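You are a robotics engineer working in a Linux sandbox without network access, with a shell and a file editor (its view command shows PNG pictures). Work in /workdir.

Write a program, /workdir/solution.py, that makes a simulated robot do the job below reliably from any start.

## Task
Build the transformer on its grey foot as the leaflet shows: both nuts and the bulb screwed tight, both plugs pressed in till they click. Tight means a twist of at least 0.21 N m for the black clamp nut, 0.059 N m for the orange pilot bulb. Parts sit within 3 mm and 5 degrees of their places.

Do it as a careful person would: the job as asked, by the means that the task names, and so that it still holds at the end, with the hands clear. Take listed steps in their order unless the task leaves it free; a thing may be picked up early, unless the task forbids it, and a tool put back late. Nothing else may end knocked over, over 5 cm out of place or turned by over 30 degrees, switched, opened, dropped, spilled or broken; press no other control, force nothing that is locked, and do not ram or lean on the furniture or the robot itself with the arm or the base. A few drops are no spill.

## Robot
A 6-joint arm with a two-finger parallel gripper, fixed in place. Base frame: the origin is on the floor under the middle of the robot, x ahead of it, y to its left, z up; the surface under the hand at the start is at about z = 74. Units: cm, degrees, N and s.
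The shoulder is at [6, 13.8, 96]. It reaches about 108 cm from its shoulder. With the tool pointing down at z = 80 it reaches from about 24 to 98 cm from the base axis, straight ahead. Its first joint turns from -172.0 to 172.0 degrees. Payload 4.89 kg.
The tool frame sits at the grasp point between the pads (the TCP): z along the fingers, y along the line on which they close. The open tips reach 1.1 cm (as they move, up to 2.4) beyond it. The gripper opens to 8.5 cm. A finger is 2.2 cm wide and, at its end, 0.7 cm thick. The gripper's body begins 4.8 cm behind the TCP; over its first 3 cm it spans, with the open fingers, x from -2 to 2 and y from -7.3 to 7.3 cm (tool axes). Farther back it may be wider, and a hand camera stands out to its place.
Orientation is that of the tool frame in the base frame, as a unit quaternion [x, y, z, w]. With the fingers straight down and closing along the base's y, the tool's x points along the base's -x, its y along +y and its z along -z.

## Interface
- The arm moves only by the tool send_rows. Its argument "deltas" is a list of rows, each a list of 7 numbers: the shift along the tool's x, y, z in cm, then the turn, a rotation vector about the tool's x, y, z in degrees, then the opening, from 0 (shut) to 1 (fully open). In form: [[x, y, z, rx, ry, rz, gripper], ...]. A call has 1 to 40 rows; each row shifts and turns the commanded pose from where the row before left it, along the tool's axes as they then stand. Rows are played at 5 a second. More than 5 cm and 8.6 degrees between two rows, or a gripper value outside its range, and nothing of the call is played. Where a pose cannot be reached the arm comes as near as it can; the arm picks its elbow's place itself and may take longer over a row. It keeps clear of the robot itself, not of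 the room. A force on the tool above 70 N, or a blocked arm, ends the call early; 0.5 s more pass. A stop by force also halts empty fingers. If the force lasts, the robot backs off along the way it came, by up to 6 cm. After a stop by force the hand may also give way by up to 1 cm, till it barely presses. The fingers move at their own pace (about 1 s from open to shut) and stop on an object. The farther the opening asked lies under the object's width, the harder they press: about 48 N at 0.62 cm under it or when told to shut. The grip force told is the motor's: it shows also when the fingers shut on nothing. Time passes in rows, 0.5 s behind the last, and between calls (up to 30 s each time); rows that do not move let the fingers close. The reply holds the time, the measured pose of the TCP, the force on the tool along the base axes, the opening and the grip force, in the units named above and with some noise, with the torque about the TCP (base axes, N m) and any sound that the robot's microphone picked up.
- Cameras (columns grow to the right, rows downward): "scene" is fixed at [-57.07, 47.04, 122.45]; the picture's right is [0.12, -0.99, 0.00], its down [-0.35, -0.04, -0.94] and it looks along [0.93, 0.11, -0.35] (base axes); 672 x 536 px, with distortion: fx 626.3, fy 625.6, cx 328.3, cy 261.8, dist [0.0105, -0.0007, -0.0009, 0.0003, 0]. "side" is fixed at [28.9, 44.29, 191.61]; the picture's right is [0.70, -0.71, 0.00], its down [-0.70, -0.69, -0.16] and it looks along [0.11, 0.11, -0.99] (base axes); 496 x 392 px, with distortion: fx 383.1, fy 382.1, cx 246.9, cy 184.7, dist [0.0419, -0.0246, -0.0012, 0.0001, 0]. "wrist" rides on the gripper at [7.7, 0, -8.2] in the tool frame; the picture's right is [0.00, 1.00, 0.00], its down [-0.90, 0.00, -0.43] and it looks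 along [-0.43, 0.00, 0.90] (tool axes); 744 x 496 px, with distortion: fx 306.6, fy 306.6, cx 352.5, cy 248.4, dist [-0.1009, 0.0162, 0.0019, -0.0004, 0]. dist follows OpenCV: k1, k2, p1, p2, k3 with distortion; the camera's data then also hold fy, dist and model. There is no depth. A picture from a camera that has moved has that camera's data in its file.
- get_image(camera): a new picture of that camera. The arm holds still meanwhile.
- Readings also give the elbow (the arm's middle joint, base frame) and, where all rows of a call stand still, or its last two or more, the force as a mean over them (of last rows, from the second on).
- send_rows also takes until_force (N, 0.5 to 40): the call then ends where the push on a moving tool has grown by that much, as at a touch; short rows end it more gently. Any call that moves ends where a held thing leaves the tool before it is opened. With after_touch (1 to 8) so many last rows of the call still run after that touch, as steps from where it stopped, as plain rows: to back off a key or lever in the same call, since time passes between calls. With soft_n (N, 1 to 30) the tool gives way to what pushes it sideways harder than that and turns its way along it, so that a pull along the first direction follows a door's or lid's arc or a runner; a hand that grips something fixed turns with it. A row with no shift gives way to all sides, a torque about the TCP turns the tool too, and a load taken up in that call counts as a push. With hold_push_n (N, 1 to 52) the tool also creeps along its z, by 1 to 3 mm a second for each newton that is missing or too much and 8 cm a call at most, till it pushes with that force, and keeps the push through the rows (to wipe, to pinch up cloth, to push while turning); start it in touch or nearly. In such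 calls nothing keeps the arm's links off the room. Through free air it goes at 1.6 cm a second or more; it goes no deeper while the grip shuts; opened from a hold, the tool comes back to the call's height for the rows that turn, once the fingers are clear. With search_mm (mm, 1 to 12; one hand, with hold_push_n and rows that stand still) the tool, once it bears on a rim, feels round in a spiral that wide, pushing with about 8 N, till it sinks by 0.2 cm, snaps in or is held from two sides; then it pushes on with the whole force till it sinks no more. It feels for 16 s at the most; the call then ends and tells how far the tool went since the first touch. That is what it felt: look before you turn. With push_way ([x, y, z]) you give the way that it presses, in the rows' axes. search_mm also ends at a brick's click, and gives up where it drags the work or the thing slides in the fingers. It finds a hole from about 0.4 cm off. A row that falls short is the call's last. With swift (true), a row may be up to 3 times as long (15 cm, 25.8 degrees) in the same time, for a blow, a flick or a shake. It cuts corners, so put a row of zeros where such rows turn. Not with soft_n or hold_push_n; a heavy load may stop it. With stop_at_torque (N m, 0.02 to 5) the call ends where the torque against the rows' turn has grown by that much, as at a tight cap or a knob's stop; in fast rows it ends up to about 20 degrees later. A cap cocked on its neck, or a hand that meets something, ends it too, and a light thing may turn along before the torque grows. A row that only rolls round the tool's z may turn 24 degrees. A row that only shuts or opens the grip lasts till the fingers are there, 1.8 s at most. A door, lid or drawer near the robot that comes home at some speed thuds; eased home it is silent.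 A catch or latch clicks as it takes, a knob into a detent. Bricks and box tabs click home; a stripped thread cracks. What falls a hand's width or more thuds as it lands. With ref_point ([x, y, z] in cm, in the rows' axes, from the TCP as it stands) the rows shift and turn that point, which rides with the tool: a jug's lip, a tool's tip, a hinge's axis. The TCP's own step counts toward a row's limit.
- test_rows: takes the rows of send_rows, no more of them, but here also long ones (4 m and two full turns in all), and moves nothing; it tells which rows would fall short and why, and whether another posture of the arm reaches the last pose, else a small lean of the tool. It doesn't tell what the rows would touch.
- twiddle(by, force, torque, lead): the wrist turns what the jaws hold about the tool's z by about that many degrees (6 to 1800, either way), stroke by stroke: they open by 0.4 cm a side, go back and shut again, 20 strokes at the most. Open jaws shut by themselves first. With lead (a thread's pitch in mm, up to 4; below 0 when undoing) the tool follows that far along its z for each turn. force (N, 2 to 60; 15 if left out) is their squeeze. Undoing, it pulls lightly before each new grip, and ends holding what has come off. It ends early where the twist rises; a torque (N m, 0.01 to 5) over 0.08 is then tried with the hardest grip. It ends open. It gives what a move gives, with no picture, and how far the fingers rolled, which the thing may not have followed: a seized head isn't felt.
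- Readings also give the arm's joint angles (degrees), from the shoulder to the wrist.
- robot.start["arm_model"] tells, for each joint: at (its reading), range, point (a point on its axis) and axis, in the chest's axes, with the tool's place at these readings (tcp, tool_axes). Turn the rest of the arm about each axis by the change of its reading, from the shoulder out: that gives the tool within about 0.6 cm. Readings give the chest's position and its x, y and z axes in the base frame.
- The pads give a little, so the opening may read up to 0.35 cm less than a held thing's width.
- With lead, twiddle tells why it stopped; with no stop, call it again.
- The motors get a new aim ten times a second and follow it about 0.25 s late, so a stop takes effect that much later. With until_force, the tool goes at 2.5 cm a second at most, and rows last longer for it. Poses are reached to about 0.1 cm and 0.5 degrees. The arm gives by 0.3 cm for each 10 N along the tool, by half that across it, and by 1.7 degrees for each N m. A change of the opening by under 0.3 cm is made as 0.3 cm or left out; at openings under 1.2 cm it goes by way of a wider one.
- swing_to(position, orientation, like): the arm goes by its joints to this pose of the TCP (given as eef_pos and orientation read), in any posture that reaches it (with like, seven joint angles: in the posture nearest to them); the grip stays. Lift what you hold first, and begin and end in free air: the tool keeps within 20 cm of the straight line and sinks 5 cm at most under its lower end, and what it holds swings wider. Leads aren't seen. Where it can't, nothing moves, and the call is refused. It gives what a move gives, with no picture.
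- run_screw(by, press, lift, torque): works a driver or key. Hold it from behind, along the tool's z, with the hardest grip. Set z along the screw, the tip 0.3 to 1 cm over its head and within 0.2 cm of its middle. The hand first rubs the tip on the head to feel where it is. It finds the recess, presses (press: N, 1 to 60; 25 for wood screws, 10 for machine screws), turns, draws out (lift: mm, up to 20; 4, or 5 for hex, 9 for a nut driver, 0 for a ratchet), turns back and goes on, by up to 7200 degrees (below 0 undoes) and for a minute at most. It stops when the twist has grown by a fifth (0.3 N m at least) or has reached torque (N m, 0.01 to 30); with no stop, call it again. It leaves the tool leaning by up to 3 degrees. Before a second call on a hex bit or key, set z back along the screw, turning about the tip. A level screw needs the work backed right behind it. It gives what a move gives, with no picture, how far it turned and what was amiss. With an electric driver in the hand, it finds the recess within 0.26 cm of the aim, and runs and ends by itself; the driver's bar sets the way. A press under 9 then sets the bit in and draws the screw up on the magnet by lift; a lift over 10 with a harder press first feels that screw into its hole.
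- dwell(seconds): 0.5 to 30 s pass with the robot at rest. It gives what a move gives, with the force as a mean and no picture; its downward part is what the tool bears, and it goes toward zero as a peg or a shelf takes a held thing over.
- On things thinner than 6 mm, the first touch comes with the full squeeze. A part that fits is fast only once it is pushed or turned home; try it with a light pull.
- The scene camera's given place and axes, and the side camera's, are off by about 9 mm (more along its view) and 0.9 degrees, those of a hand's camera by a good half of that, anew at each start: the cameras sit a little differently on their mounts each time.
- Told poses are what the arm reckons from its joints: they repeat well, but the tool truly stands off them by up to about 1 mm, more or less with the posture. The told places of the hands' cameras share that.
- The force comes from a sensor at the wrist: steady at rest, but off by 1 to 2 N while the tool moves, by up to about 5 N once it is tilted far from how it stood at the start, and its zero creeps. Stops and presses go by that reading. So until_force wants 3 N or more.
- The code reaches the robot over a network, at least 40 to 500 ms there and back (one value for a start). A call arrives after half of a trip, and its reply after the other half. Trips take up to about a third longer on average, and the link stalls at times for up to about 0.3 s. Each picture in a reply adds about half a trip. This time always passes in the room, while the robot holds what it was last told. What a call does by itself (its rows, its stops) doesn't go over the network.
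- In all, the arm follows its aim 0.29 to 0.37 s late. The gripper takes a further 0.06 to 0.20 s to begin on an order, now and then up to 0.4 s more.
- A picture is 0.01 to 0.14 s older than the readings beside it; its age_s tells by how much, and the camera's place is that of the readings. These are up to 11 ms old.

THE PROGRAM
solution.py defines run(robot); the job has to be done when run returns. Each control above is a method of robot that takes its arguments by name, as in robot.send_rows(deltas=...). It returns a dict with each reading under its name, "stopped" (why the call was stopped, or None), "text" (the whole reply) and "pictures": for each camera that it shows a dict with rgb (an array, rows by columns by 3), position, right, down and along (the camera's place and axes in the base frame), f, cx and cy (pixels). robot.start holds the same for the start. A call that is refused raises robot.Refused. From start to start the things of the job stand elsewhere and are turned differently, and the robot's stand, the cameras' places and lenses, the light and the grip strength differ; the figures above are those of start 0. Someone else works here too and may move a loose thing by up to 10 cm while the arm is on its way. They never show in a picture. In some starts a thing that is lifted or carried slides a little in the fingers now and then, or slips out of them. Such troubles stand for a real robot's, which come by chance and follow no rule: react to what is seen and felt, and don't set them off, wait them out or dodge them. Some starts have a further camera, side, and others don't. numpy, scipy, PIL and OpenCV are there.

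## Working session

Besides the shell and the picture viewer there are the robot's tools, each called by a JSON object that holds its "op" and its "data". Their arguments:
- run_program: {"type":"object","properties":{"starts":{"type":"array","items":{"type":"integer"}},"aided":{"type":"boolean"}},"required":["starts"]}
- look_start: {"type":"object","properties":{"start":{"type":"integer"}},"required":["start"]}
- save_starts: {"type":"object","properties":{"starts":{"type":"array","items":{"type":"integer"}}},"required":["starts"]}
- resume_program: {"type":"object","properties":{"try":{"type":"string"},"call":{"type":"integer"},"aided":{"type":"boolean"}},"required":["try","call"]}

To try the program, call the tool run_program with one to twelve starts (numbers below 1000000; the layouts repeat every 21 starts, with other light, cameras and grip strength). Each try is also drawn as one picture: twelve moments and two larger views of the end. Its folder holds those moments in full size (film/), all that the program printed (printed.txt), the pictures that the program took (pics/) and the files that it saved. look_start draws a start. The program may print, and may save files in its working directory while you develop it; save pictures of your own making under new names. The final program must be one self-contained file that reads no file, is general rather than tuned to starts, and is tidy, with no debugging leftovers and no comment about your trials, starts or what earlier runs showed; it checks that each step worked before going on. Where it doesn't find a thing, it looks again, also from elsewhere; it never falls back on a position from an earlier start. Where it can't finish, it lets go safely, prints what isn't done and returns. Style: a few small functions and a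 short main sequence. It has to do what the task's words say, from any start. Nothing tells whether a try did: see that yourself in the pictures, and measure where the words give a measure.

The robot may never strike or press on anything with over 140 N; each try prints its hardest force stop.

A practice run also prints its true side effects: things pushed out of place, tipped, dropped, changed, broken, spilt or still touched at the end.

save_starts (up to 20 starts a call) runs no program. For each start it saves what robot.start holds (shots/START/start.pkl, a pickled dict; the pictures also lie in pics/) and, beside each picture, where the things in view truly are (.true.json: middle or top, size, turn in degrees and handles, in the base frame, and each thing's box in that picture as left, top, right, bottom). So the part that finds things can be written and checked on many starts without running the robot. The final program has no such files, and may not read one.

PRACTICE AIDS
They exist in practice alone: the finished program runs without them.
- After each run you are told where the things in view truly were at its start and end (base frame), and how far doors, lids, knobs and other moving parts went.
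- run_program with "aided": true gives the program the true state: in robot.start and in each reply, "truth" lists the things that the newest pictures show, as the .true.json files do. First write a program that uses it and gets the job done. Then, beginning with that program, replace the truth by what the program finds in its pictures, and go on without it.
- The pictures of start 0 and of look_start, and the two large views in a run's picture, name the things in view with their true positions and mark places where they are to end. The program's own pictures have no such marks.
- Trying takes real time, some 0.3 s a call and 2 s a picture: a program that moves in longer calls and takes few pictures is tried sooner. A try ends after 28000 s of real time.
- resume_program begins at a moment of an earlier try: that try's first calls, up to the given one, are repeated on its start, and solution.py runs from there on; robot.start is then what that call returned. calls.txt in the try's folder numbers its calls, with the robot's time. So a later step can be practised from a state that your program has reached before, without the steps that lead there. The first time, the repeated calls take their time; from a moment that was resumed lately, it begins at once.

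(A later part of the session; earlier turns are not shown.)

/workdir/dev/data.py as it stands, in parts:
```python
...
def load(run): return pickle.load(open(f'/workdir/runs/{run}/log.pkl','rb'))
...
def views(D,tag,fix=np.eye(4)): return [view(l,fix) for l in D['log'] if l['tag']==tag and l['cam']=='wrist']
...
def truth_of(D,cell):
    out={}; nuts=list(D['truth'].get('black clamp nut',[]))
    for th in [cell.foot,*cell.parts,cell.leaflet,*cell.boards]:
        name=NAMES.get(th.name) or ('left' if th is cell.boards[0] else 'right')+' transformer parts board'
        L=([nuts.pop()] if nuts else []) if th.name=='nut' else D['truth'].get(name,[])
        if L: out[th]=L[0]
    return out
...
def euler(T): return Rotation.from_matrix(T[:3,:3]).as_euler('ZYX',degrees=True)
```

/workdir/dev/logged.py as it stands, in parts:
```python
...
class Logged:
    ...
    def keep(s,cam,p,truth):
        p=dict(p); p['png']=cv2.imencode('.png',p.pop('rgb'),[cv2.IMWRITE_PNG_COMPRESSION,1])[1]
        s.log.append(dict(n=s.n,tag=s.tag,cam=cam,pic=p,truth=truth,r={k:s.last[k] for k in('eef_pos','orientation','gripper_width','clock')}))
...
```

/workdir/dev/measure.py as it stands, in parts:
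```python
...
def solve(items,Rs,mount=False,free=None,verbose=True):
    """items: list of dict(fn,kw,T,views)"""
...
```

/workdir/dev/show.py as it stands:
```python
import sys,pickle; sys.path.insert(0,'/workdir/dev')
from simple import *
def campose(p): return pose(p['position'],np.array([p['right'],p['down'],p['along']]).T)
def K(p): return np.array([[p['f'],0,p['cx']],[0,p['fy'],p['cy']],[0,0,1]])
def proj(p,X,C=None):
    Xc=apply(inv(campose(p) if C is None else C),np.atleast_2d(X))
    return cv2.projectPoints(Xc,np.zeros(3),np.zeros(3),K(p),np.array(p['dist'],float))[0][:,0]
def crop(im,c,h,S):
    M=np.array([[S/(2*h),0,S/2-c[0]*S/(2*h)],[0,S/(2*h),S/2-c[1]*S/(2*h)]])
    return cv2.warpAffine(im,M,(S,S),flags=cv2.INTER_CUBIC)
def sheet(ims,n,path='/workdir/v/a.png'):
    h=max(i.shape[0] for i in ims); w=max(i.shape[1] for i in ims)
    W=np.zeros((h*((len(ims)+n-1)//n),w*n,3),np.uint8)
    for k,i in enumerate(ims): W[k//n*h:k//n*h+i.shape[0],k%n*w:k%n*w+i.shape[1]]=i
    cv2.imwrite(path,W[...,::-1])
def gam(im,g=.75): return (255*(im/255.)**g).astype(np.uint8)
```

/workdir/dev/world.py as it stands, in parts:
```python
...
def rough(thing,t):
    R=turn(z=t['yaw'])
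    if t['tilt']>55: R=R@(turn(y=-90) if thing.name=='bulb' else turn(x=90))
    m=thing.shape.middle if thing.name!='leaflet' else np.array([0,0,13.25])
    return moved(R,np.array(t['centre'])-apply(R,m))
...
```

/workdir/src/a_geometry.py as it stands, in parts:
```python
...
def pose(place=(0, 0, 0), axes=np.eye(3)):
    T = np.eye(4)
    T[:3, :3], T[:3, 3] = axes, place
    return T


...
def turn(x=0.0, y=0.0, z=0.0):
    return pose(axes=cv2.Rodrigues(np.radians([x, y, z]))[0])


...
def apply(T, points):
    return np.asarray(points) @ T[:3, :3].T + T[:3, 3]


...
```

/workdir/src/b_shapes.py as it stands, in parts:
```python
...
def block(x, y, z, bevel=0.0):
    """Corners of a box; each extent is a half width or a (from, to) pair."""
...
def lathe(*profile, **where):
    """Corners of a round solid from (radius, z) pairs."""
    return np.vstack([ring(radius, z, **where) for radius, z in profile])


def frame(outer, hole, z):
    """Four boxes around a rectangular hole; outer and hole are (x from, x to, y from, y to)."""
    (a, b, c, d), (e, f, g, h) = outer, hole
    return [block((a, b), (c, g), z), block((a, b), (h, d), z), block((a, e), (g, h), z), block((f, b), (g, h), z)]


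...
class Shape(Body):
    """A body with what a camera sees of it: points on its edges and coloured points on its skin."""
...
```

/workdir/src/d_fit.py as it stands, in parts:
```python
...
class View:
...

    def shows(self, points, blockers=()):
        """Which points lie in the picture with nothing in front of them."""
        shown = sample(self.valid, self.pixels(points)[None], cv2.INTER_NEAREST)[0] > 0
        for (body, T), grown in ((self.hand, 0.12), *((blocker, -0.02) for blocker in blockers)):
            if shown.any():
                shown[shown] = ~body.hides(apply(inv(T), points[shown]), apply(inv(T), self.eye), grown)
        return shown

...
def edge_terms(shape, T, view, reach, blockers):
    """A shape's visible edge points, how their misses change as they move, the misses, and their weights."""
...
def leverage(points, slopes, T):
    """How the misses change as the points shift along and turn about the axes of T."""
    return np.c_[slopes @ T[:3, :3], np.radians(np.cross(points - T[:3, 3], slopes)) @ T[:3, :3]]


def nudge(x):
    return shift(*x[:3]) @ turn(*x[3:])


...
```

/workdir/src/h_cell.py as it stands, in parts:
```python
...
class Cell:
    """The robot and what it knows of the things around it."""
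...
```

View /workdir/v/a.png

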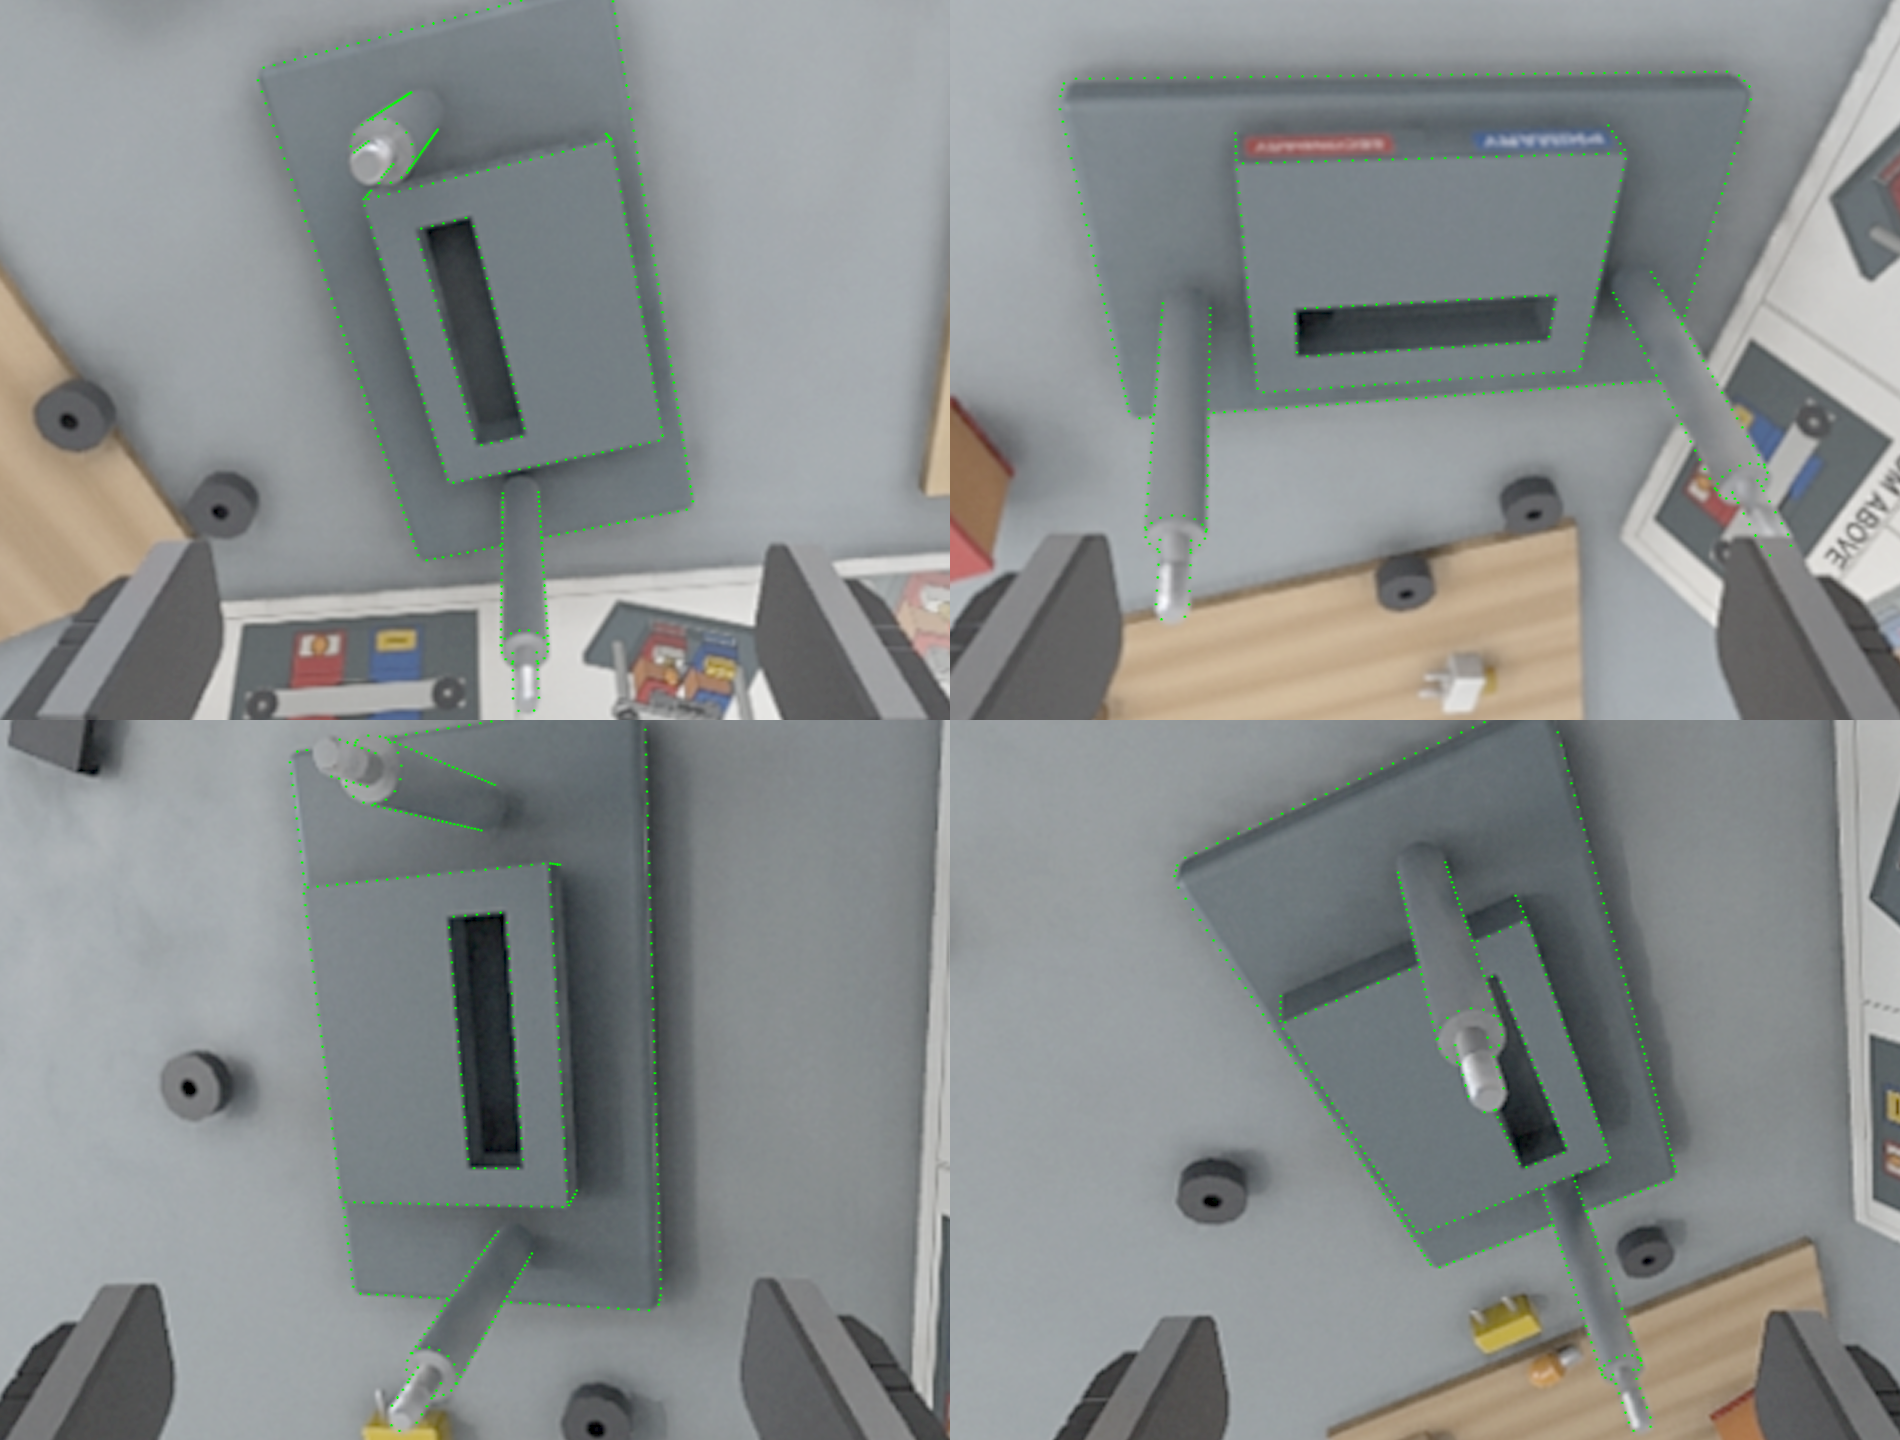

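```bash
cd /workdir/dev; cat > bundle.py <<'E'
from data import *
import inspect
def bundle(fn,groups,free,reaches=(2,1.5,1.5,1.5),blockers=None,**kw):
    """groups: dicts T, views, spread, slack. Shared dims by Schur."""
    kw={**{k:p.default for k,p in inspect.signature(fn).parameters.items()},**kw}
    for g in groups: g['x']=np.zeros(12); g['T0']=g['T']; g['cams']=[v.pose for v in g['views']]
    for reach in reaches:
        S=fn(**kw); D=[]
        for k in free:
            S2=fn(**{**kw,k:kw[k]+.003})
            d,nn=cKDTree(np.c_[S2.edge,.05*(S2.left+S2.right)]).query(np.c_[S.edge,.05*(S.left+S.right)])
            dd=(S2.edge[nn]-S.edge); dd-=S.along*dot(dd,S.along); D.append(np.where((d[:,None]<.3)&(np.linalg.norm(dd,axis=1,keepdims=True)<.009),dd/.003,0))
        D=np.array(D); tree=cKDTree(S.edge); H=np.eye(len(free))*30; b=np.zeros(len(free)); keep=[]; res=[]
        for g in groups:
            pivot=pose(apply(g['T0'],S.middle),g.get('axes',np.eye(3))); J=[];r=[];w=[];K=[]
            for v in g['views']:
                P,sl,m,ww=edge_terms(S,g['T'],v,reach,g.get('blockers',()))
                if not len(P): continue
                i=tree.query(apply(inv(g['T']),P))[1]
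                J.append(np.c_[leverage(P,sl,pivot),-leverage(P,sl,v.pose)]); r.append(m); w.append(ww); K.append((D[:,i]*(sl@g['T'][:3,:3])).sum(2).T)
            J,K,r,w=np.vstack(J),np.vstack(K),np.concatenate(r),np.concatenate(w); st=np.r_[g['spread'],g.get('slack',np.full(6,1e-6))]**-2.
            W=w/(1+(r/.5)**2); A=np.linalg.inv(J.T*W@J+np.diag(st)); B=J.T*W@K; c=J.T@(W*r)-st*g['x']
            H+=K.T*W@K-B.T@A@B; b+=K.T@(W*r)-B.T@A@c; keep.append((A,B,c,pivot)); res.append(np.abs(r[w>.5]))
        d=np.linalg.solve(H,b)*1.3
        for k,e in zip(free,d): kw[k]+=e
        for g,(A,B,c,pivot) in zip(groups,keep):
            g['x']+=A@(c-B@d); g['T']=pivot@nudge(g['x'][:6])@inv(pivot)@g['T0']
            for v,C in zip(g['views'],g['cams']): v.pose=C@nudge(g['x'][6:])
    sd=np.sqrt(np.diag(np.linalg.inv(H)))
    print(fn.__name__,'res %.3f'%np.median(np.concatenate(res)),' '.join(f'{k}={kw[k]:.3f}({s*1000:.0f})' for k,s in zip(free,sd)))
    return kw
E
cat > b_foot.py <<'E'
from bundle import *
def foot(X=11,Y=6.5,ph=1.6,bev=.3,bx=6,b0=-5.45,b1=3.6,bh=3.7,sx=4.55,sy=1.05,cy=1.,px=8.22,py=1.,pr=.8,pz=12.,nr=.34,nz=13.1,sr=.4,sz=14.6,ch=.12):
    walls = frame((-bx, bx, b0, b1), (-sx, sx, cy-sy, cy+sy), (ph, bh))
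    posts = [lathe(*p, x=x, y=py) for x in (-px, px) for p in (((pr, ph), (pr, pz)),((nr,pz),(nr,nz)), ((sr, nz), (sr, sz-ch), (sr-ch, sz)))]
    return Shape([("grey", s) for s in (block(X, Y, (0, ph), bev), *walls)] + [("iron", s) for s in posts], step=0.4)
cell=Cell(Fake); G=[]
for run in ['007_start1','007_start17','008_start3','008_start5','008_start13','008_start18','008_start4','008_start19','008_start12']:
    D=load(run); tr=truth_of(D,cell); T0=rough(cell.foot,tr[cell.foot]); V=views(D,'foot')+views(D,'wide')[1:2]
    T,q,fix=fit(cell.foot.shape,T0,V,(2,2,.01,.05,.05,5),reaches=(10,7,5,3,2,1.5,1.5),slack=(.5,.5,.8,1,1,1))
    T=pose([*T[:2,3],74])@turn(z=euler(T)[0])
    G.append(dict(T=T,views=V,spread=(2,2,.01,.05,.05,5),slack=(.5,.5,.8,1,1,1)))
for k in range(2):
  kw=bundle(foot,G,'X Y ph bev bx b0 b1 bh sx sy cy px py pr pz nr nz sr sz'.split(),reaches=(2,2,1.5,1.5,1.5,1.5),**(kw if k else {}))
E
export OMP_NUM_THREADS=1; time python b_foot.py
```

```text
foot res 0.237 X=11.023(9) Y=6.504(7) ph=1.917(11) bev=0.512(14) bx=6.013(5) b0=-5.421(6) b1=3.605(5) bh=3.820(6) sx=4.520(7) sy=1.013(3) cy=0.991(4) px=8.216(6) py=0.990(4) pr=0.798(2) pz=12.295(10) nr=0.391(6) nz=13.100(183) sr=0.403(4) sz=14.707(18)
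foot res 0.234 X=11.024(9) Y=6.505(6) ph=1.912(11) bev=0.515(14) bx=6.012(5) b0=-5.420(6) b1=3.605(5) bh=3.815(6) sx=4.520(7) sy=1.013(3) cy=0.991(4) px=8.216(6) py=0.990(4) pr=0.798(2) pz=12.290(10) nr=0.392(6) nz=13.100(183) sr=0.403(4) sz=14.703(18)
real	0m40.528s
user	0m39.871s
sys	0m0.491s
```

```bash
cd /workdir && ls -la . src dev && cat src/a_geometry.py src/b_shapes.py
```

```text
.:
total 48
drwxr-xr-x  9 agent agent 4096 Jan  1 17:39 .
drwxr-xr-x 22 root  root  4096 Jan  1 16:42 ..
drwxr-xr-x  3 agent agent 4096 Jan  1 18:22 dev
drwxr-xr-x  2 agent agent 4096 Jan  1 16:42 pics
drwxr-xr-x 20 agent agent 4096 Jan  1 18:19 runs
drwxr-xr-x 29 agent agent 4096 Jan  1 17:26 shots
-rw-r--r--  1 agent agent   70 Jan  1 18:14 solution.py
drwxr-xr-x  3 agent agent 4096 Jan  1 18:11 src
drwxr-xr-x  3 agent agent 4096 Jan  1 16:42 start0
-rw-r--r--  1 agent agent  617 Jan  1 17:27 truth.py
drwxr-xr-x  2 agent agent 4096 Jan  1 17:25 v

dev:
total 112
drwxr-xr-x 3 agent agent 4096 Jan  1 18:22 .
drwxr-xr-x 9 agent agent 4096 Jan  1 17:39 ..
drwxr-xr-x 2 agent agent 4096 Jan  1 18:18 __pycache__
-rw-r--r-- 1 agent agent 1165 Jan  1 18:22 b_foot.py
-rw-r--r-- 1 agent agent 2139 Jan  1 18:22 bundle.py
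-rw-r--r-- 1 agent agent  563 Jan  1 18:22 calib.py
-rw-r--r-- 1 agent agent 2607 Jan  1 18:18 collect.py
-rw-r--r-- 1 agent agent 1582 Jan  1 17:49 d_fit.py
-rw-r--r-- 1 agent agent 1770 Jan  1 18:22 data.py
-rw-r--r-- 1 agent agent 2094 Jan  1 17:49 dims.py
-rw-r--r-- 1 agent agent 1509 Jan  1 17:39 kin.py
-rw-r--r-- 1 agent agent 2485 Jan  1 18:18 logged.py
-rw-r--r-- 1 agent agent  334 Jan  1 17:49 m1.py
-rw-r--r-- 1 agent agent  813 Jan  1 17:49 m2.pkl
-rw-r--r-- 1 agent agent 1090 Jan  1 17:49 m2.py
-rw-r--r-- 1 agent agent 3655 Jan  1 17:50 m3.pkl
-rw-r--r-- 1 agent agent 1342 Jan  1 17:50 m3.py
-rw-r--r-- 1 agent agent 3388 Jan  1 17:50 m4.pkl
-rw-r--r-- 1 agent agent 1758 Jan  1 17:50 m4.py
-rw-r--r-- 1 agent agent 1078 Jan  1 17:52 m5.py
-rw-r--r-- 1 agent agent  843 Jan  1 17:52 m6.py
-rw-r--r-- 1 agent agent  730 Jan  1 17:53 m7.py
-rw-r--r-- 1 agent agent 4194 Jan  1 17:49 measure.py
-rw-r--r-- 1 agent agent 1415 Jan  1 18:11 plantest.py
-rw-r--r-- 1 agent agent  924 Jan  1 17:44 show.py
-rw-r--r-- 1 agent agent 2550 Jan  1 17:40 simple.py
-rw-r--r-- 1 agent agent 1399 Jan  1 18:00 world.py

src:
total 64
drwxr-xr-x 3 agent agent 4096 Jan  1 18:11 .
drwxr-xr-x 9 agent agent 4096 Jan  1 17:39 ..
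drwxr-xr-x 2 agent agent 4096 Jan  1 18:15 __pycache__
-rw-r--r-- 1 agent agent 1903 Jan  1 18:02 a_geometry.py
-rw-r--r-- 1 agent agent 7770 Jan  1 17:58 b_shapes.py
-rw-r--r-- 1 agent agent 5312 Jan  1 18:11 c_parts.py
-rw-r--r-- 1 agent agent 5967 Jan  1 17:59 d_fit.py
-rw-r--r-- 1 agent agent 4802 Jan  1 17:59 e_arm.py
-rw-r--r-- 1 agent agent 9733 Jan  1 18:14 f_world.py
-rw-r--r-- 1 agent agent 2357 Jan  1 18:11 h_cell.py
import heapq
import itertools
from dataclasses import dataclass
from functools import lru_cache

import cv2
import numpy as np
from scipy import ndimage
from scipy.sparse.csgraph import dijkstra
from scipy.spatial import ConvexHull, cKDTree
from scipy.spatial.transform import Rotation

# ---------------------------------------------------------------- geometry (cm, degrees, 4 x 4 poses)

BENCH = 74.0
UP = np.array([0.0, 0.0, 1.0])


class Trouble(Exception):
    """A step did not work out."""


def unit(v):
    v = np.asarray(v, float)
    return v / np.maximum(np.linalg.norm(v, axis=-1, keepdims=True), 1e-9)


def dot(a, b):
    return (a * b).sum(-1, keepdims=True)


def pose(place=(0, 0, 0), axes=np.eye(3)):
    T = np.eye(4)
    T[:3, :3], T[:3, 3] = axes, place
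    return T


def shift(x=0.0, y=0.0, z=0.0):
    return pose((x, y, z))


def turn(x=0.0, y=0.0, z=0.0):
    return pose(axes=cv2.Rodrigues(np.radians([x, y, z]))[0])


def inv(T):
    return np.linalg.inv(T)


def apply(T, points):
    return np.asarray(points) @ T[:3, :3].T + T[:3, 3]


def moved(T, by):
    """The pose T shifted along the base axes."""
    return pose(T[:3, 3] + by, T[:3, :3])


def turn_between(A, B):
    """Rotation vector from A to B, in A's axes."""
    return np.degrees(Rotation.from_matrix(A[:3, :3].T @ B[:3, :3]).as_rotvec())


def gap(A, B):
    """Distance and angle between two poses."""
    return np.linalg.norm(A[:3, 3] - B[:3, 3]), np.linalg.norm(turn_between(A, B))


def blend(A, B, share):
    return moved(A @ turn(*turn_between(A, B) * share), (B[:3, 3] - A[:3, 3]) * share)


def heading(degrees):
    return np.array([np.cos(np.radians(degrees)), np.sin(np.radians(degrees)), 0.0])


def bearing(v):
    return np.degrees(np.arctan2(v[1], v[0]))


def slant(v):
    """Angle of a direction from straight up."""
    return np.degrees(np.arccos(np.clip(unit(v)[..., 2], -1, 1)))
from a_geometry import *

# ---------------------------------------------------------------- shapes: unions of convex solids


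def block(x, y, z, bevel=0.0):
    """Corners of a box; each extent is a half width or a (from, to) pair."""
    spans = np.array([(-e, e) if np.isscalar(e) else e for e in (x, y, z)], float)
    signs = np.array(list(itertools.product((-1, 1), repeat=3)))
    inner = spans.mean(1) + signs * (np.ptp(spans, axis=1) / 2 - bevel)
    if not bevel:
        return inner
    ways = unit([w for w in itertools.product((0, 1), repeat=3) if any(w)])
    return (inner[:, None] + bevel * signs[:, None] * ways).reshape(-1, 3)


def ring(radius, z, x=0.0, y=0.0, sides=16):
    return np.array([radius * heading((i + 0.5) * 360 / sides) + (x, y, z) for i in range(sides)])


def lathe(*profile, **where):
    """Corners of a round solid from (radius, z) pairs."""
    return np.vstack([ring(radius, z, **where) for radius, z in profile])


def frame(outer, hole, z):
    """Four boxes around a rectangular hole; outer and hole are (x from, x to, y from, y to)."""
    (a, b, c, d), (e, f, g, h) = outer, hole
    return [block((a, b), (c, g), z), block((a, b), (h, d), z), block((a, e), (g, h), z), block((f, b), (g, h), z)]


def spaced(a, b, step):
    count = max(1, round(np.linalg.norm(b - a) / step))
    return a + (b - a) * ((np.arange(count) + 0.5) / count)[:, None]


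class Body:
    """Convex solids, for tests of depth and of sight."""

    def __init__(self, solids):
        self.hulls = [ConvexHull(corners) for corners in solids]
        planes = [np.unique(hull.equations.round(5), axis=0) for hull in self.hulls]
        self.first = np.cumsum([0] + [len(p) for p in planes[:-1]])
        self.planes = np.vstack(planes).astype(np.float32)
        self.corners = np.vstack([hull.points[hull.vertices] for hull in self.hulls])
        self.middle = (self.corners.min(0) + self.corners.max(0)) / 2
        self.half = np.ptp(self.corners, axis=0) / 2
        self.radius = np.linalg.norm(self.corners - self.middle, axis=1).max()

    def heights(self, points):
        return points.astype(np.float32) @ self.planes[:, :3].T + self.planes[:, 3]

    def distance(self, points):
        """Roughly how far each point lies outside (below 0: inside)."""
        return np.maximum.reduceat(self.heights(points), self.first, axis=-1).min(-1)

    def hides(self, points, eye, grown=-0.01):
        """Whether the body stands between each point and the eye."""
        start, end = self.heights(points) - grown, self.heights(eye) - grown
        crossing = start / np.where(start == end, 1e-9, start - end)
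        enter = np.maximum.reduceat(np.where(start > 0, np.where(end > 0, 2, crossing), 0), self.first, axis=1)
        leave = np.minimum.reduceat(np.where((end > 0) & (start <= 0), crossing, 1), self.first, axis=1)
        return (enter < leave).any(1)


class Shape(Body):
    """A body with what a camera sees of it: points on its edges and coloured points on its skin."""

    def __init__(self, solids, rims=(), step=0.25):
        super().__init__([corners for _, corners in solids])
        edges = [e for hull in self.hulls for e in self.hull_edges(hull, step)]
        edges = np.array(edges)
        edges = [*edges[self.exposed(edges)]]
        for corners, normal in rims:
            for a, b in zip(corners, np.roll(corners, 1, axis=0)):
                edges += [(p, unit(b - a), normal, normal) for p in spaced(a, b, step)]
        self.edge, self.along, self.left, self.right = np.array(edges, float).transpose(1, 0, 2)
        bend = (self.left * self.right).sum(1)
        self.sharp = (bend < 0.6) | (bend > 0.9999)
        skin = [(p, normal, colour) for hull, (colour, _) in zip(self.hulls, solids)
                for p, normal in self.hull_skin(hull, 2 * step)]
        points, normals, colours = map(np.array, zip(*skin))
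        outside = self.distance(points + 0.05 * normals) > 0
        self.skin, self.normal, self.colour = points[outside], normals[outside], colours[outside]

    @staticmethod
    def hull_edges(hull, step):
        for i, others in enumerate(hull.neighbors):
            for k, j in enumerate(others):
                left, right = hull.equations[[i, j], :3]
                if i < j and left @ right < 0.9998:
                    a, b = hull.points[np.delete(hull.simplices[i], k)]
                    if np.linalg.norm(b - a) > 0.4 * step:
                        yield from ((p, unit(b - a), left, right) for p in spaced(a, b, step))

    @staticmethod
    def hull_skin(hull, step):
        triangles = hull.points[hull.simplices]
        areas = np.linalg.norm(np.cross(*(triangles[:, 1:] - triangles[:, :1]).transpose(1, 0, 2)), axis=1) / 2
        count = int(hull.area / step ** 2) + 1
        which = np.searchsorted(np.cumsum(areas), (np.arange(count) + 0.5) / count * areas.sum())
        u, v = (np.arange(count) * [[0.7548777], [0.5698403]] + 0.3) % 1
        shares = np.array([1 - np.sqrt(u), np.sqrt(u) * (1 - v), np.sqrt(u) * v]).T
        return zip((triangles[which] * shares[..., None]).sum(1), hull.equations[which, :3])

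    def exposed(self, edges):
        """Leaves out edges that are buried or that only seam two flush solids."""
        points, along, left, _ = edges.transpose(1, 0, 2)
        probes = [points + 0.03 * (c * left + s * np.cross(along, left))
                  for c, s, _ in map(heading, np.arange(2.5, 360, 5))]
        inside = sum(self.distance(p) < 0 for p in probes)
        return (inside != 36) & (inside < 70)

    def outline(self, eye):
        """Indices of the edge points that show from the eye, given in the shape's axes."""
        sight = unit(eye - self.edge)
        left, right = (sight * self.left).sum(1), (sight * self.right).sum(1)
        facing = np.where(self.sharp, np.maximum(left, right) > 0.1, left * right < 0)
        chosen = np.flatnonzero(facing)
        return chosen[~self.hides(self.edge[chosen] + 0.03 * unit(self.left + self.right)[chosen], eye)]

    def face(self, eye):
        """Indices of the skin points that show from the eye."""
        chosen = np.flatnonzero((unit(eye - self.skin) * self.normal).sum(1) > 0.2)
        return chosen[~self.hides(self.skin[chosen] + 0.03 * self.normal[chosen], eye)]


def finger_drop(width):
    """How much farther than when open the finger tips reach at this opening."""
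    return np.sqrt(5.715 ** 2 - (width / 2 - 0.49) ** 2) - 4.304


def hand_solids(width):
    """The gripper and its camera in the tool's axes; the first two solids are the finger tips."""
    y, z = width / 2, finger_drop(width) * 0.94
    swing = np.radians(41.1) - np.arcsin((y - 0.49) / 5.715)
    knuckle = (3.06 + 3.18 * np.cos(swing - 0.13), -8.34 + 3.18 * np.sin(swing - 0.13))

    def link(half, *joints):
        return np.array([(x, a + 0.62 * c, b + 0.62 * s) for a, b in joints for x in (-half, half)
                         for c, s, _ in map(heading, range(0, 360, 60))])

    finger = [np.vstack([block(1.1, (y, y + 0.72), (z - 2.65, z + 1.1)), block(0.8, (y, y + 1.3), (z - 2.65, z - 1.4))]),
              link(1.35, (y + 0.8, z - 3.2), (y + 2.5, z - 4.04)),
              link(1.95, (1.27, -7.69), (y + 0.8, z - 3.38)),
              link(1.35, (y + 2.5, z - 4.04), knuckle, (3.06, -8.34))]
    camera = apply(shift(7.7, 0, -8.2) @ turn(y=-25.5), block(1.5, 1.5, (-3.2, -0.2)))
    return [*(solid * (1, side, 1) for solid in finger for side in (1, -1)),
            np.vstack([block(2.0, 2.2, (-7.8, -4.8)), block(2.0, 3.7, (-8.5, -7.0))]),
            np.vstack([block(2.0, 3.7, (-8.5, -7.4)), lathe((3.9, -9.6), (3.9, -20), sides=12)]),
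            block((-5.9, -3), 1.8, (-12.3, -8.0)),
            np.vstack([camera, block((3, 4), 0.7, (-13, -11.5))])]
```

```bash
cd /workdir && cat src/c_parts.py src/d_fit.py
```

```text
from b_shapes import *

# ---------------------------------------------------------------- the kit

X, Y = np.eye(3)[:2]
POST, SLOT = 8.22, 1.0


@dataclass(eq=False)
class Thing:
    name: str
    shape: Shape
    twins: tuple = (np.eye(4),)     # turns that leave it looking the same
    rests: tuple = (UP,)            # its directions that may point up when it lies loose, the usual one first
    grips: tuple = ()               # (point, closing direction, width)
    base: "Thing" = None            # what it is built onto
    seat: np.ndarray = None         # its pose on the base
    entry: float = 0.0              # how far it slides down into the seat
    lean: float = 25.0              # how far the hand may lean at the seat
    pose: np.ndarray = None
    built: bool = False


def spins(count, flip=False):
    return tuple(turn(z=i * 360 / count) @ turn(x=x) for x in (0, 180)[:1 + flip] for i in range(count))


def foot_shape():
    walls = frame((-6, 6, -5.45, 3.6), (-4.55, 4.55, SLOT - 1.05, SLOT + 1.05), (1.6, 3.7))
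    posts = [lathe(*profile, x=x, y=SLOT) for x in (-POST, POST)
             for profile in (((0.8, 1.6), (0.8, 12.0)), ((0.4, 12.0), (0.4, 14.45), (0.28, 14.6)))]
    return Shape([("grey", s) for s in (block(11, 6.5, (0, 1.6), 0.15), *walls)] + [("iron", s) for s in posts], step=0.4)


def core_shape():
    leg = np.vstack([block((2.5, 4.5), 1, (2, 7.6)), block((2.7, 4.3), 0.8, (2, 7.8))])
    return Shape([("iron", s) for s in (block(4.5, 1, (0, 2)), leg, leg * (-1, 1, 1))])


def coil_shape(colour):
    layers = (colour, 2.3, (0, 0.44)), ("copper", 2.19, (0.44, 4.76)), (colour, 2.3, (4.76, 5.2))
    solids = [(c, s) for c, half, z in layers for s in frame((-half, half) * 2, (-1.08, 1.08) * 2, z)]
    return Shape(solids + [(colour, block(2.3, (-6.1, -2.3), (0, 1.8)))],
                 rims=[(ring(0.21, 1.8, x, -5, sides=10), UP) for x in (-0.95, 0.95)])


def plug_shape(colour, *more, rims=()):
    pins = [("steel", lathe((0.19, 0), (0.19, -1.1), (0.09, -1.4), x=x, sides=12)) for x in (-0.95, 0.95)]
    return Shape([(colour, block(1.8, 0.9, (0, 1.8), 0.15)), *pins, *more], rims, step=0.15)


def make_kit():
    """The foot and its parts in the order of the leaflet."""
    foot = Thing("foot", foot_shape(), built=True)
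    core = Thing("core", core_shape(), spins(2), (UP, Y, X), [((3.5, 0, 6.6), Y, 2), ((3.5, 0, 6.2), X, 2), ((0, 0, 1), Y, 2)],
                 foot, shift(0, SLOT, 1.6), 2.1)
    blue, red = (Thing(colour + " coil", coil_shape(colour), rests=(UP, X, -X, -Y, -UP), base=core, seat=shift(x, 0, 2.1), entry=5.7,
                       grips=[((0, 0, 3.8), X, 4.6), ((0, 0, 3.8), Y, 4.6), ((0, 0, 1.4), X, 4.6)])
                 for colour, x in (("blue", -3.5), ("red", 3.5)))
    yoke = Thing("yoke", Shape([("iron", block(4.5, 1, 1))]), [t @ turn(x=x) for t in spins(2, True) for x in (0, 90)],
                 (UP, X), [((0, 0, 0), Y, 2)], core, shift(z=8.8))
    lips = [block(1.8, (1.09, 1.6), (0, 0.8)) * (1, side, 1) for side in (-1, 1)]
    saddle = Thing("saddle", Shape([("black", s) for s in (block(1.8, 1.6, (0.8, 1.4)), *lips)], step=0.2), spins(2),
                   (UP, X, Y, -UP), [((0, 0, 0.7), Y, 3.2), ((0, 0, 0.7), X, 3.6)], yoke, shift(z=0.2), 0.8)
    holes = [(ring(0.45, 0.5 * side, x), side * UP) for x in (-POST, POST) for side in (-1, 1)]
    bar = Thing("bar", Shape([("iron", block(9.7, 1.2, 0.5))], holes, step=0.3), spins(2, True), (UP, Y),
                [((0, 0, 0), Y, 2.4)], foot, shift(0, SLOT, 12.5), 2.6)
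    knob = Shape([("black", lathe((1.5, -0.8), (1.5, 0.8), sides=12))],
                 [(ring(0.41, 0.8 * side), side * UP) for side in (-1, 1)], step=0.2)
    nuts = [Thing("nut", knob, spins(12, True), (UP, X), [((0, 0, 0), Y, 2.9), ((0, 0, 0), heading(75), 3)],
                  foot, shift(x, SLOT, 13.8), 1.6, lean=1)
            for x in (-POST, POST)]
    socket = plug_shape("white", ("brass", lathe((0.81, 1.8), (0.81, 2.8))), rims=[(ring(0.5, 2.8), UP)])
    plug, holder = (Thing(name, shape, spins(2), (Y, X, -UP), [((0, 0, 0.9), X, 3.6), ((0, 0, 0.9), Y, 1.8)],
                          coil, shift(0, -5, 1.8), 1.4, lean=62)
                    for name, shape, coil in (("plug", plug_shape("yellow"), blue), ("holder", socket, red)))
    glass = lathe((0.5, 1.2), (0.92, 1.7), (0.92, 2.7), (0.67, 3.3), (0.27, 3.55))
    bulb = Thing("bulb", Shape([("steel", lathe((0.34, 0), (0.42, 0.12), (0.42, 1.2))), ("orange", glass)], step=0.15),
                 spins(24), (X,), [((0, 0, 2.2), Y, 1.84)], holder, shift(z=1.8), 1.0, lean=62)
    return foot, [core, blue, red, yoke, saddle, bar, *nuts, plug, holder, bulb]


def make_furniture():
    """The leaflet and the two boards with what is fixed on them."""
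    sheet = np.array([(x, y, z) for x in (-21, 21) for y, z in ((-9.65, 0), (4.4, 26.5), (4.8, 26.2), (-9.2, 0))])
    plank = block(12.5, 16, (0, 0.9))
    rests = [block((x - 0.3, x + 0.3), (10, 14), (0.9, 1.7)) for x in (-5.4, 5.4)]
    stands = [block((x - w, x + w), (y - 1.1, y + 1.1), (0.9, 2.5)) for x, y, w in ((-7.5, -11.5, 2), (0.5, -11.5, 2), (7.5, -6.3, 1.1))]
    return [Thing("leaflet", Shape([("paper", sheet)], step=1)),
            *(Thing("board", Shape([("wood", s) for s in (plank, *more)], step=0.6)) for more in (rests, stands))]
from c_parts import *

# ---------------------------------------------------------------- pictures, and poses fitted to their edges

MOUNT = shift(7.7, 0, -8.2) @ turn(y=-25.5) @ turn(z=90)


@lru_cache(None)
def hand_body(width):
    return Body(hand_solids(width)[:9])


def sample(image, at, how=cv2.INTER_LINEAR):
    """The image's values at rows of pixel places; 0 outside."""
    return cv2.remap(image, at.astype(np.float32), None, how)


class View:
    """A picture freed of its distortion."""

    def __init__(self, picture, tool, width, fix=np.eye(4)):
        axes = Rotation.from_matrix(np.array([picture[a] for a in ("right", "down", "along")]).T).as_matrix()
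        self.pose = pose(picture["position"], axes) @ fix
        self.tool, self.hand = tool, (hand_body(round(width, 1)), tool)
        rows, columns = picture["rgb"].shape[:2]
        self.f, self.centre = picture["f"], np.array([picture["cx"] + 40, picture["cy"] + 20])
        lens = np.array([[self.f, 0, picture["cx"]], [0, picture.get("fy", self.f), picture["cy"]], [0, 0, 1]])
        ideal = np.array([[self.f, 0, self.centre[0]], [0, self.f, self.centre[1]], [0, 0, 1]])
        x, y = cv2.initUndistortRectifyMap(lens, np.array(picture.get("dist", np.zeros(5)), float), None, ideal,
                                           (columns + 80, rows + 40), cv2.CV_32FC1)
        self.rgb = cv2.remap(np.ascontiguousarray(picture["rgb"]), x, y, cv2.INTER_CUBIC, borderMode=cv2.BORDER_REPLICATE)
        self.valid = np.uint8((x > 2) & (x < columns - 3) & (y > 2) & (y < rows - 3))
        smooth = cv2.GaussianBlur(np.sqrt(self.rgb + np.float32(8)), (0, 0), 0.7)
        self.dx, self.dy = cv2.Sobel(smooth, -1, 1, 0, scale=1 / 8), cv2.Sobel(smooth, -1, 0, 1, scale=1 / 8)

    @property
    def eye(self):
        return self.pose[:3, 3]

    def pixels(self, points):
        seen = (points - self.eye) @ self.pose[:3, :3]
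        return seen[..., :2] / np.maximum(seen[..., 2:], 1e-3) * self.f + self.centre

    def shows(self, points, blockers=()):
        """Which points lie in the picture with nothing in front of them."""
        shown = sample(self.valid, self.pixels(points)[None], cv2.INTER_NEAREST)[0] > 0
        for (body, T), grown in ((self.hand, 0.12), *((blocker, -0.02) for blocker in blockers)):
            if shown.any():
                shown[shown] = ~body.hides(apply(inv(T), points[shown]), apply(inv(T), self.eye), grown)
        return shown

    def nearest_edges(self, at, normals, reach):
        """How far along each normal an edge lies, in pixels, and how distinct it is."""
        steps = np.arange(-reach - 0.5, reach + 0.6, 0.5)
        line = at[:, None] + steps[:, None] * normals[:, None]
        sideways = normals[:, None, ::-1] * (1, -1)
        slope = sum(sample(self.dx, line + k * sideways) * normals[:, None, :1]
                    + sample(self.dy, line + k * sideways) * normals[:, None, 1:] for k in (-1, 0, 1))
        slope = np.linalg.norm(slope / 3, axis=2)
        before, here, after = slope[:, :-2], slope[:, 1:-1], slope[:, 2:]
        merit = np.where((here >= before) & (here > after), np.sqrt(here) * np.exp(-0.5 * (steps[1:-1] / reach) ** 2), 0)
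        best = np.arange(len(at)), merit.argmax(1)
        offset = steps[1:-1][best[1]] + 0.25 * (before - after)[best] / np.minimum((before - 2 * here + after)[best], -1e-6)
        return np.where(merit[best] > 0, [offset, np.clip((here[best] - 0.06) / 0.2, 0, 1)], 0)


def edge_terms(shape, T, view, reach, blockers):
    """A shape's visible edge points, how their misses change as they move, the misses, and their weights."""
    chosen = shape.outline(apply(inv(T), view.eye))
    chosen = chosen[view.shows(apply(T, shape.edge[chosen]), blockers)] if len(chosen) else chosen
    if not len(chosen):
        return np.zeros((0, 3)), np.zeros((0, 3)), np.zeros(0), np.zeros(0)
    points = apply(T, shape.edge[chosen])
    at = view.pixels(points)
    normals = unit(view.pixels(points + 0.01 * shape.along[chosen] @ T[:3, :3].T) - at)[:, ::-1] * (1, -1)
    slopes = np.stack([dot(view.pixels(points + 0.01 * axis) - at, normals)[:, 0] / 0.01 for axis in np.eye(3)], 1)
    return points, slopes, *view.nearest_edges(at, normals, reach)


def leverage(points, slopes, T):
    """How the misses change as the points shift along and turn about the axes of T."""
    return np.c_[slopes @ T[:3, :3], np.radians(np.cross(points - T[:3, 3], slopes)) @ T[:3, :3]]


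def nudge(x):
    return shift(*x[:3]) @ turn(*x[3:])


def fit(shape, guess, views, spread, blockers=(), reaches=(5, 3, 2, 1.5), axes=np.eye(3), slack=np.full(6, 1e-6)):
    """Draws a pose onto the edges in the views.

    spread tells how far it may stray from the guess along and about the axes, slack how far the camera may
    be off its place. Gives the pose, the share of its edges that were found, and the camera's correction.
    """
    pivot, x = pose(apply(guess, shape.middle), axes), np.zeros(12)
    stiffness = np.r_[spread, slack] ** -2.0
    T, cameras = guess, [view.pose for view in views]
    for reach in reaches:
        terms = [edge_terms(shape, T, view, reach, blockers) for view in views]
        J = np.vstack([np.c_[leverage(points, slopes, pivot), -leverage(points, slopes, view.pose)]
                       for (points, slopes, _, _), view in zip(terms, views)])
        misses, weights = (np.concatenate([term[i] for term in terms]) for i in (2, 3))
        step = np.zeros(12)
        for _ in range(6):
            trust = weights / (1 + ((misses - J @ step) / (0.25 * reach + 0.1)) ** 2)
            step = np.linalg.solve(J.T * trust @ J + np.diag(stiffness), J.T @ (trust * misses) - stiffness * x)
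        x += step
        T = pivot @ nudge(x[:6]) @ inv(pivot) @ guess
        for view, camera in zip(views, cameras):
            view.pose = camera @ nudge(x[6:])
    return T, (weights * (np.abs(misses - J @ step) < 1)).sum() / (len(weights) + 5), nudge(x[6:])
```

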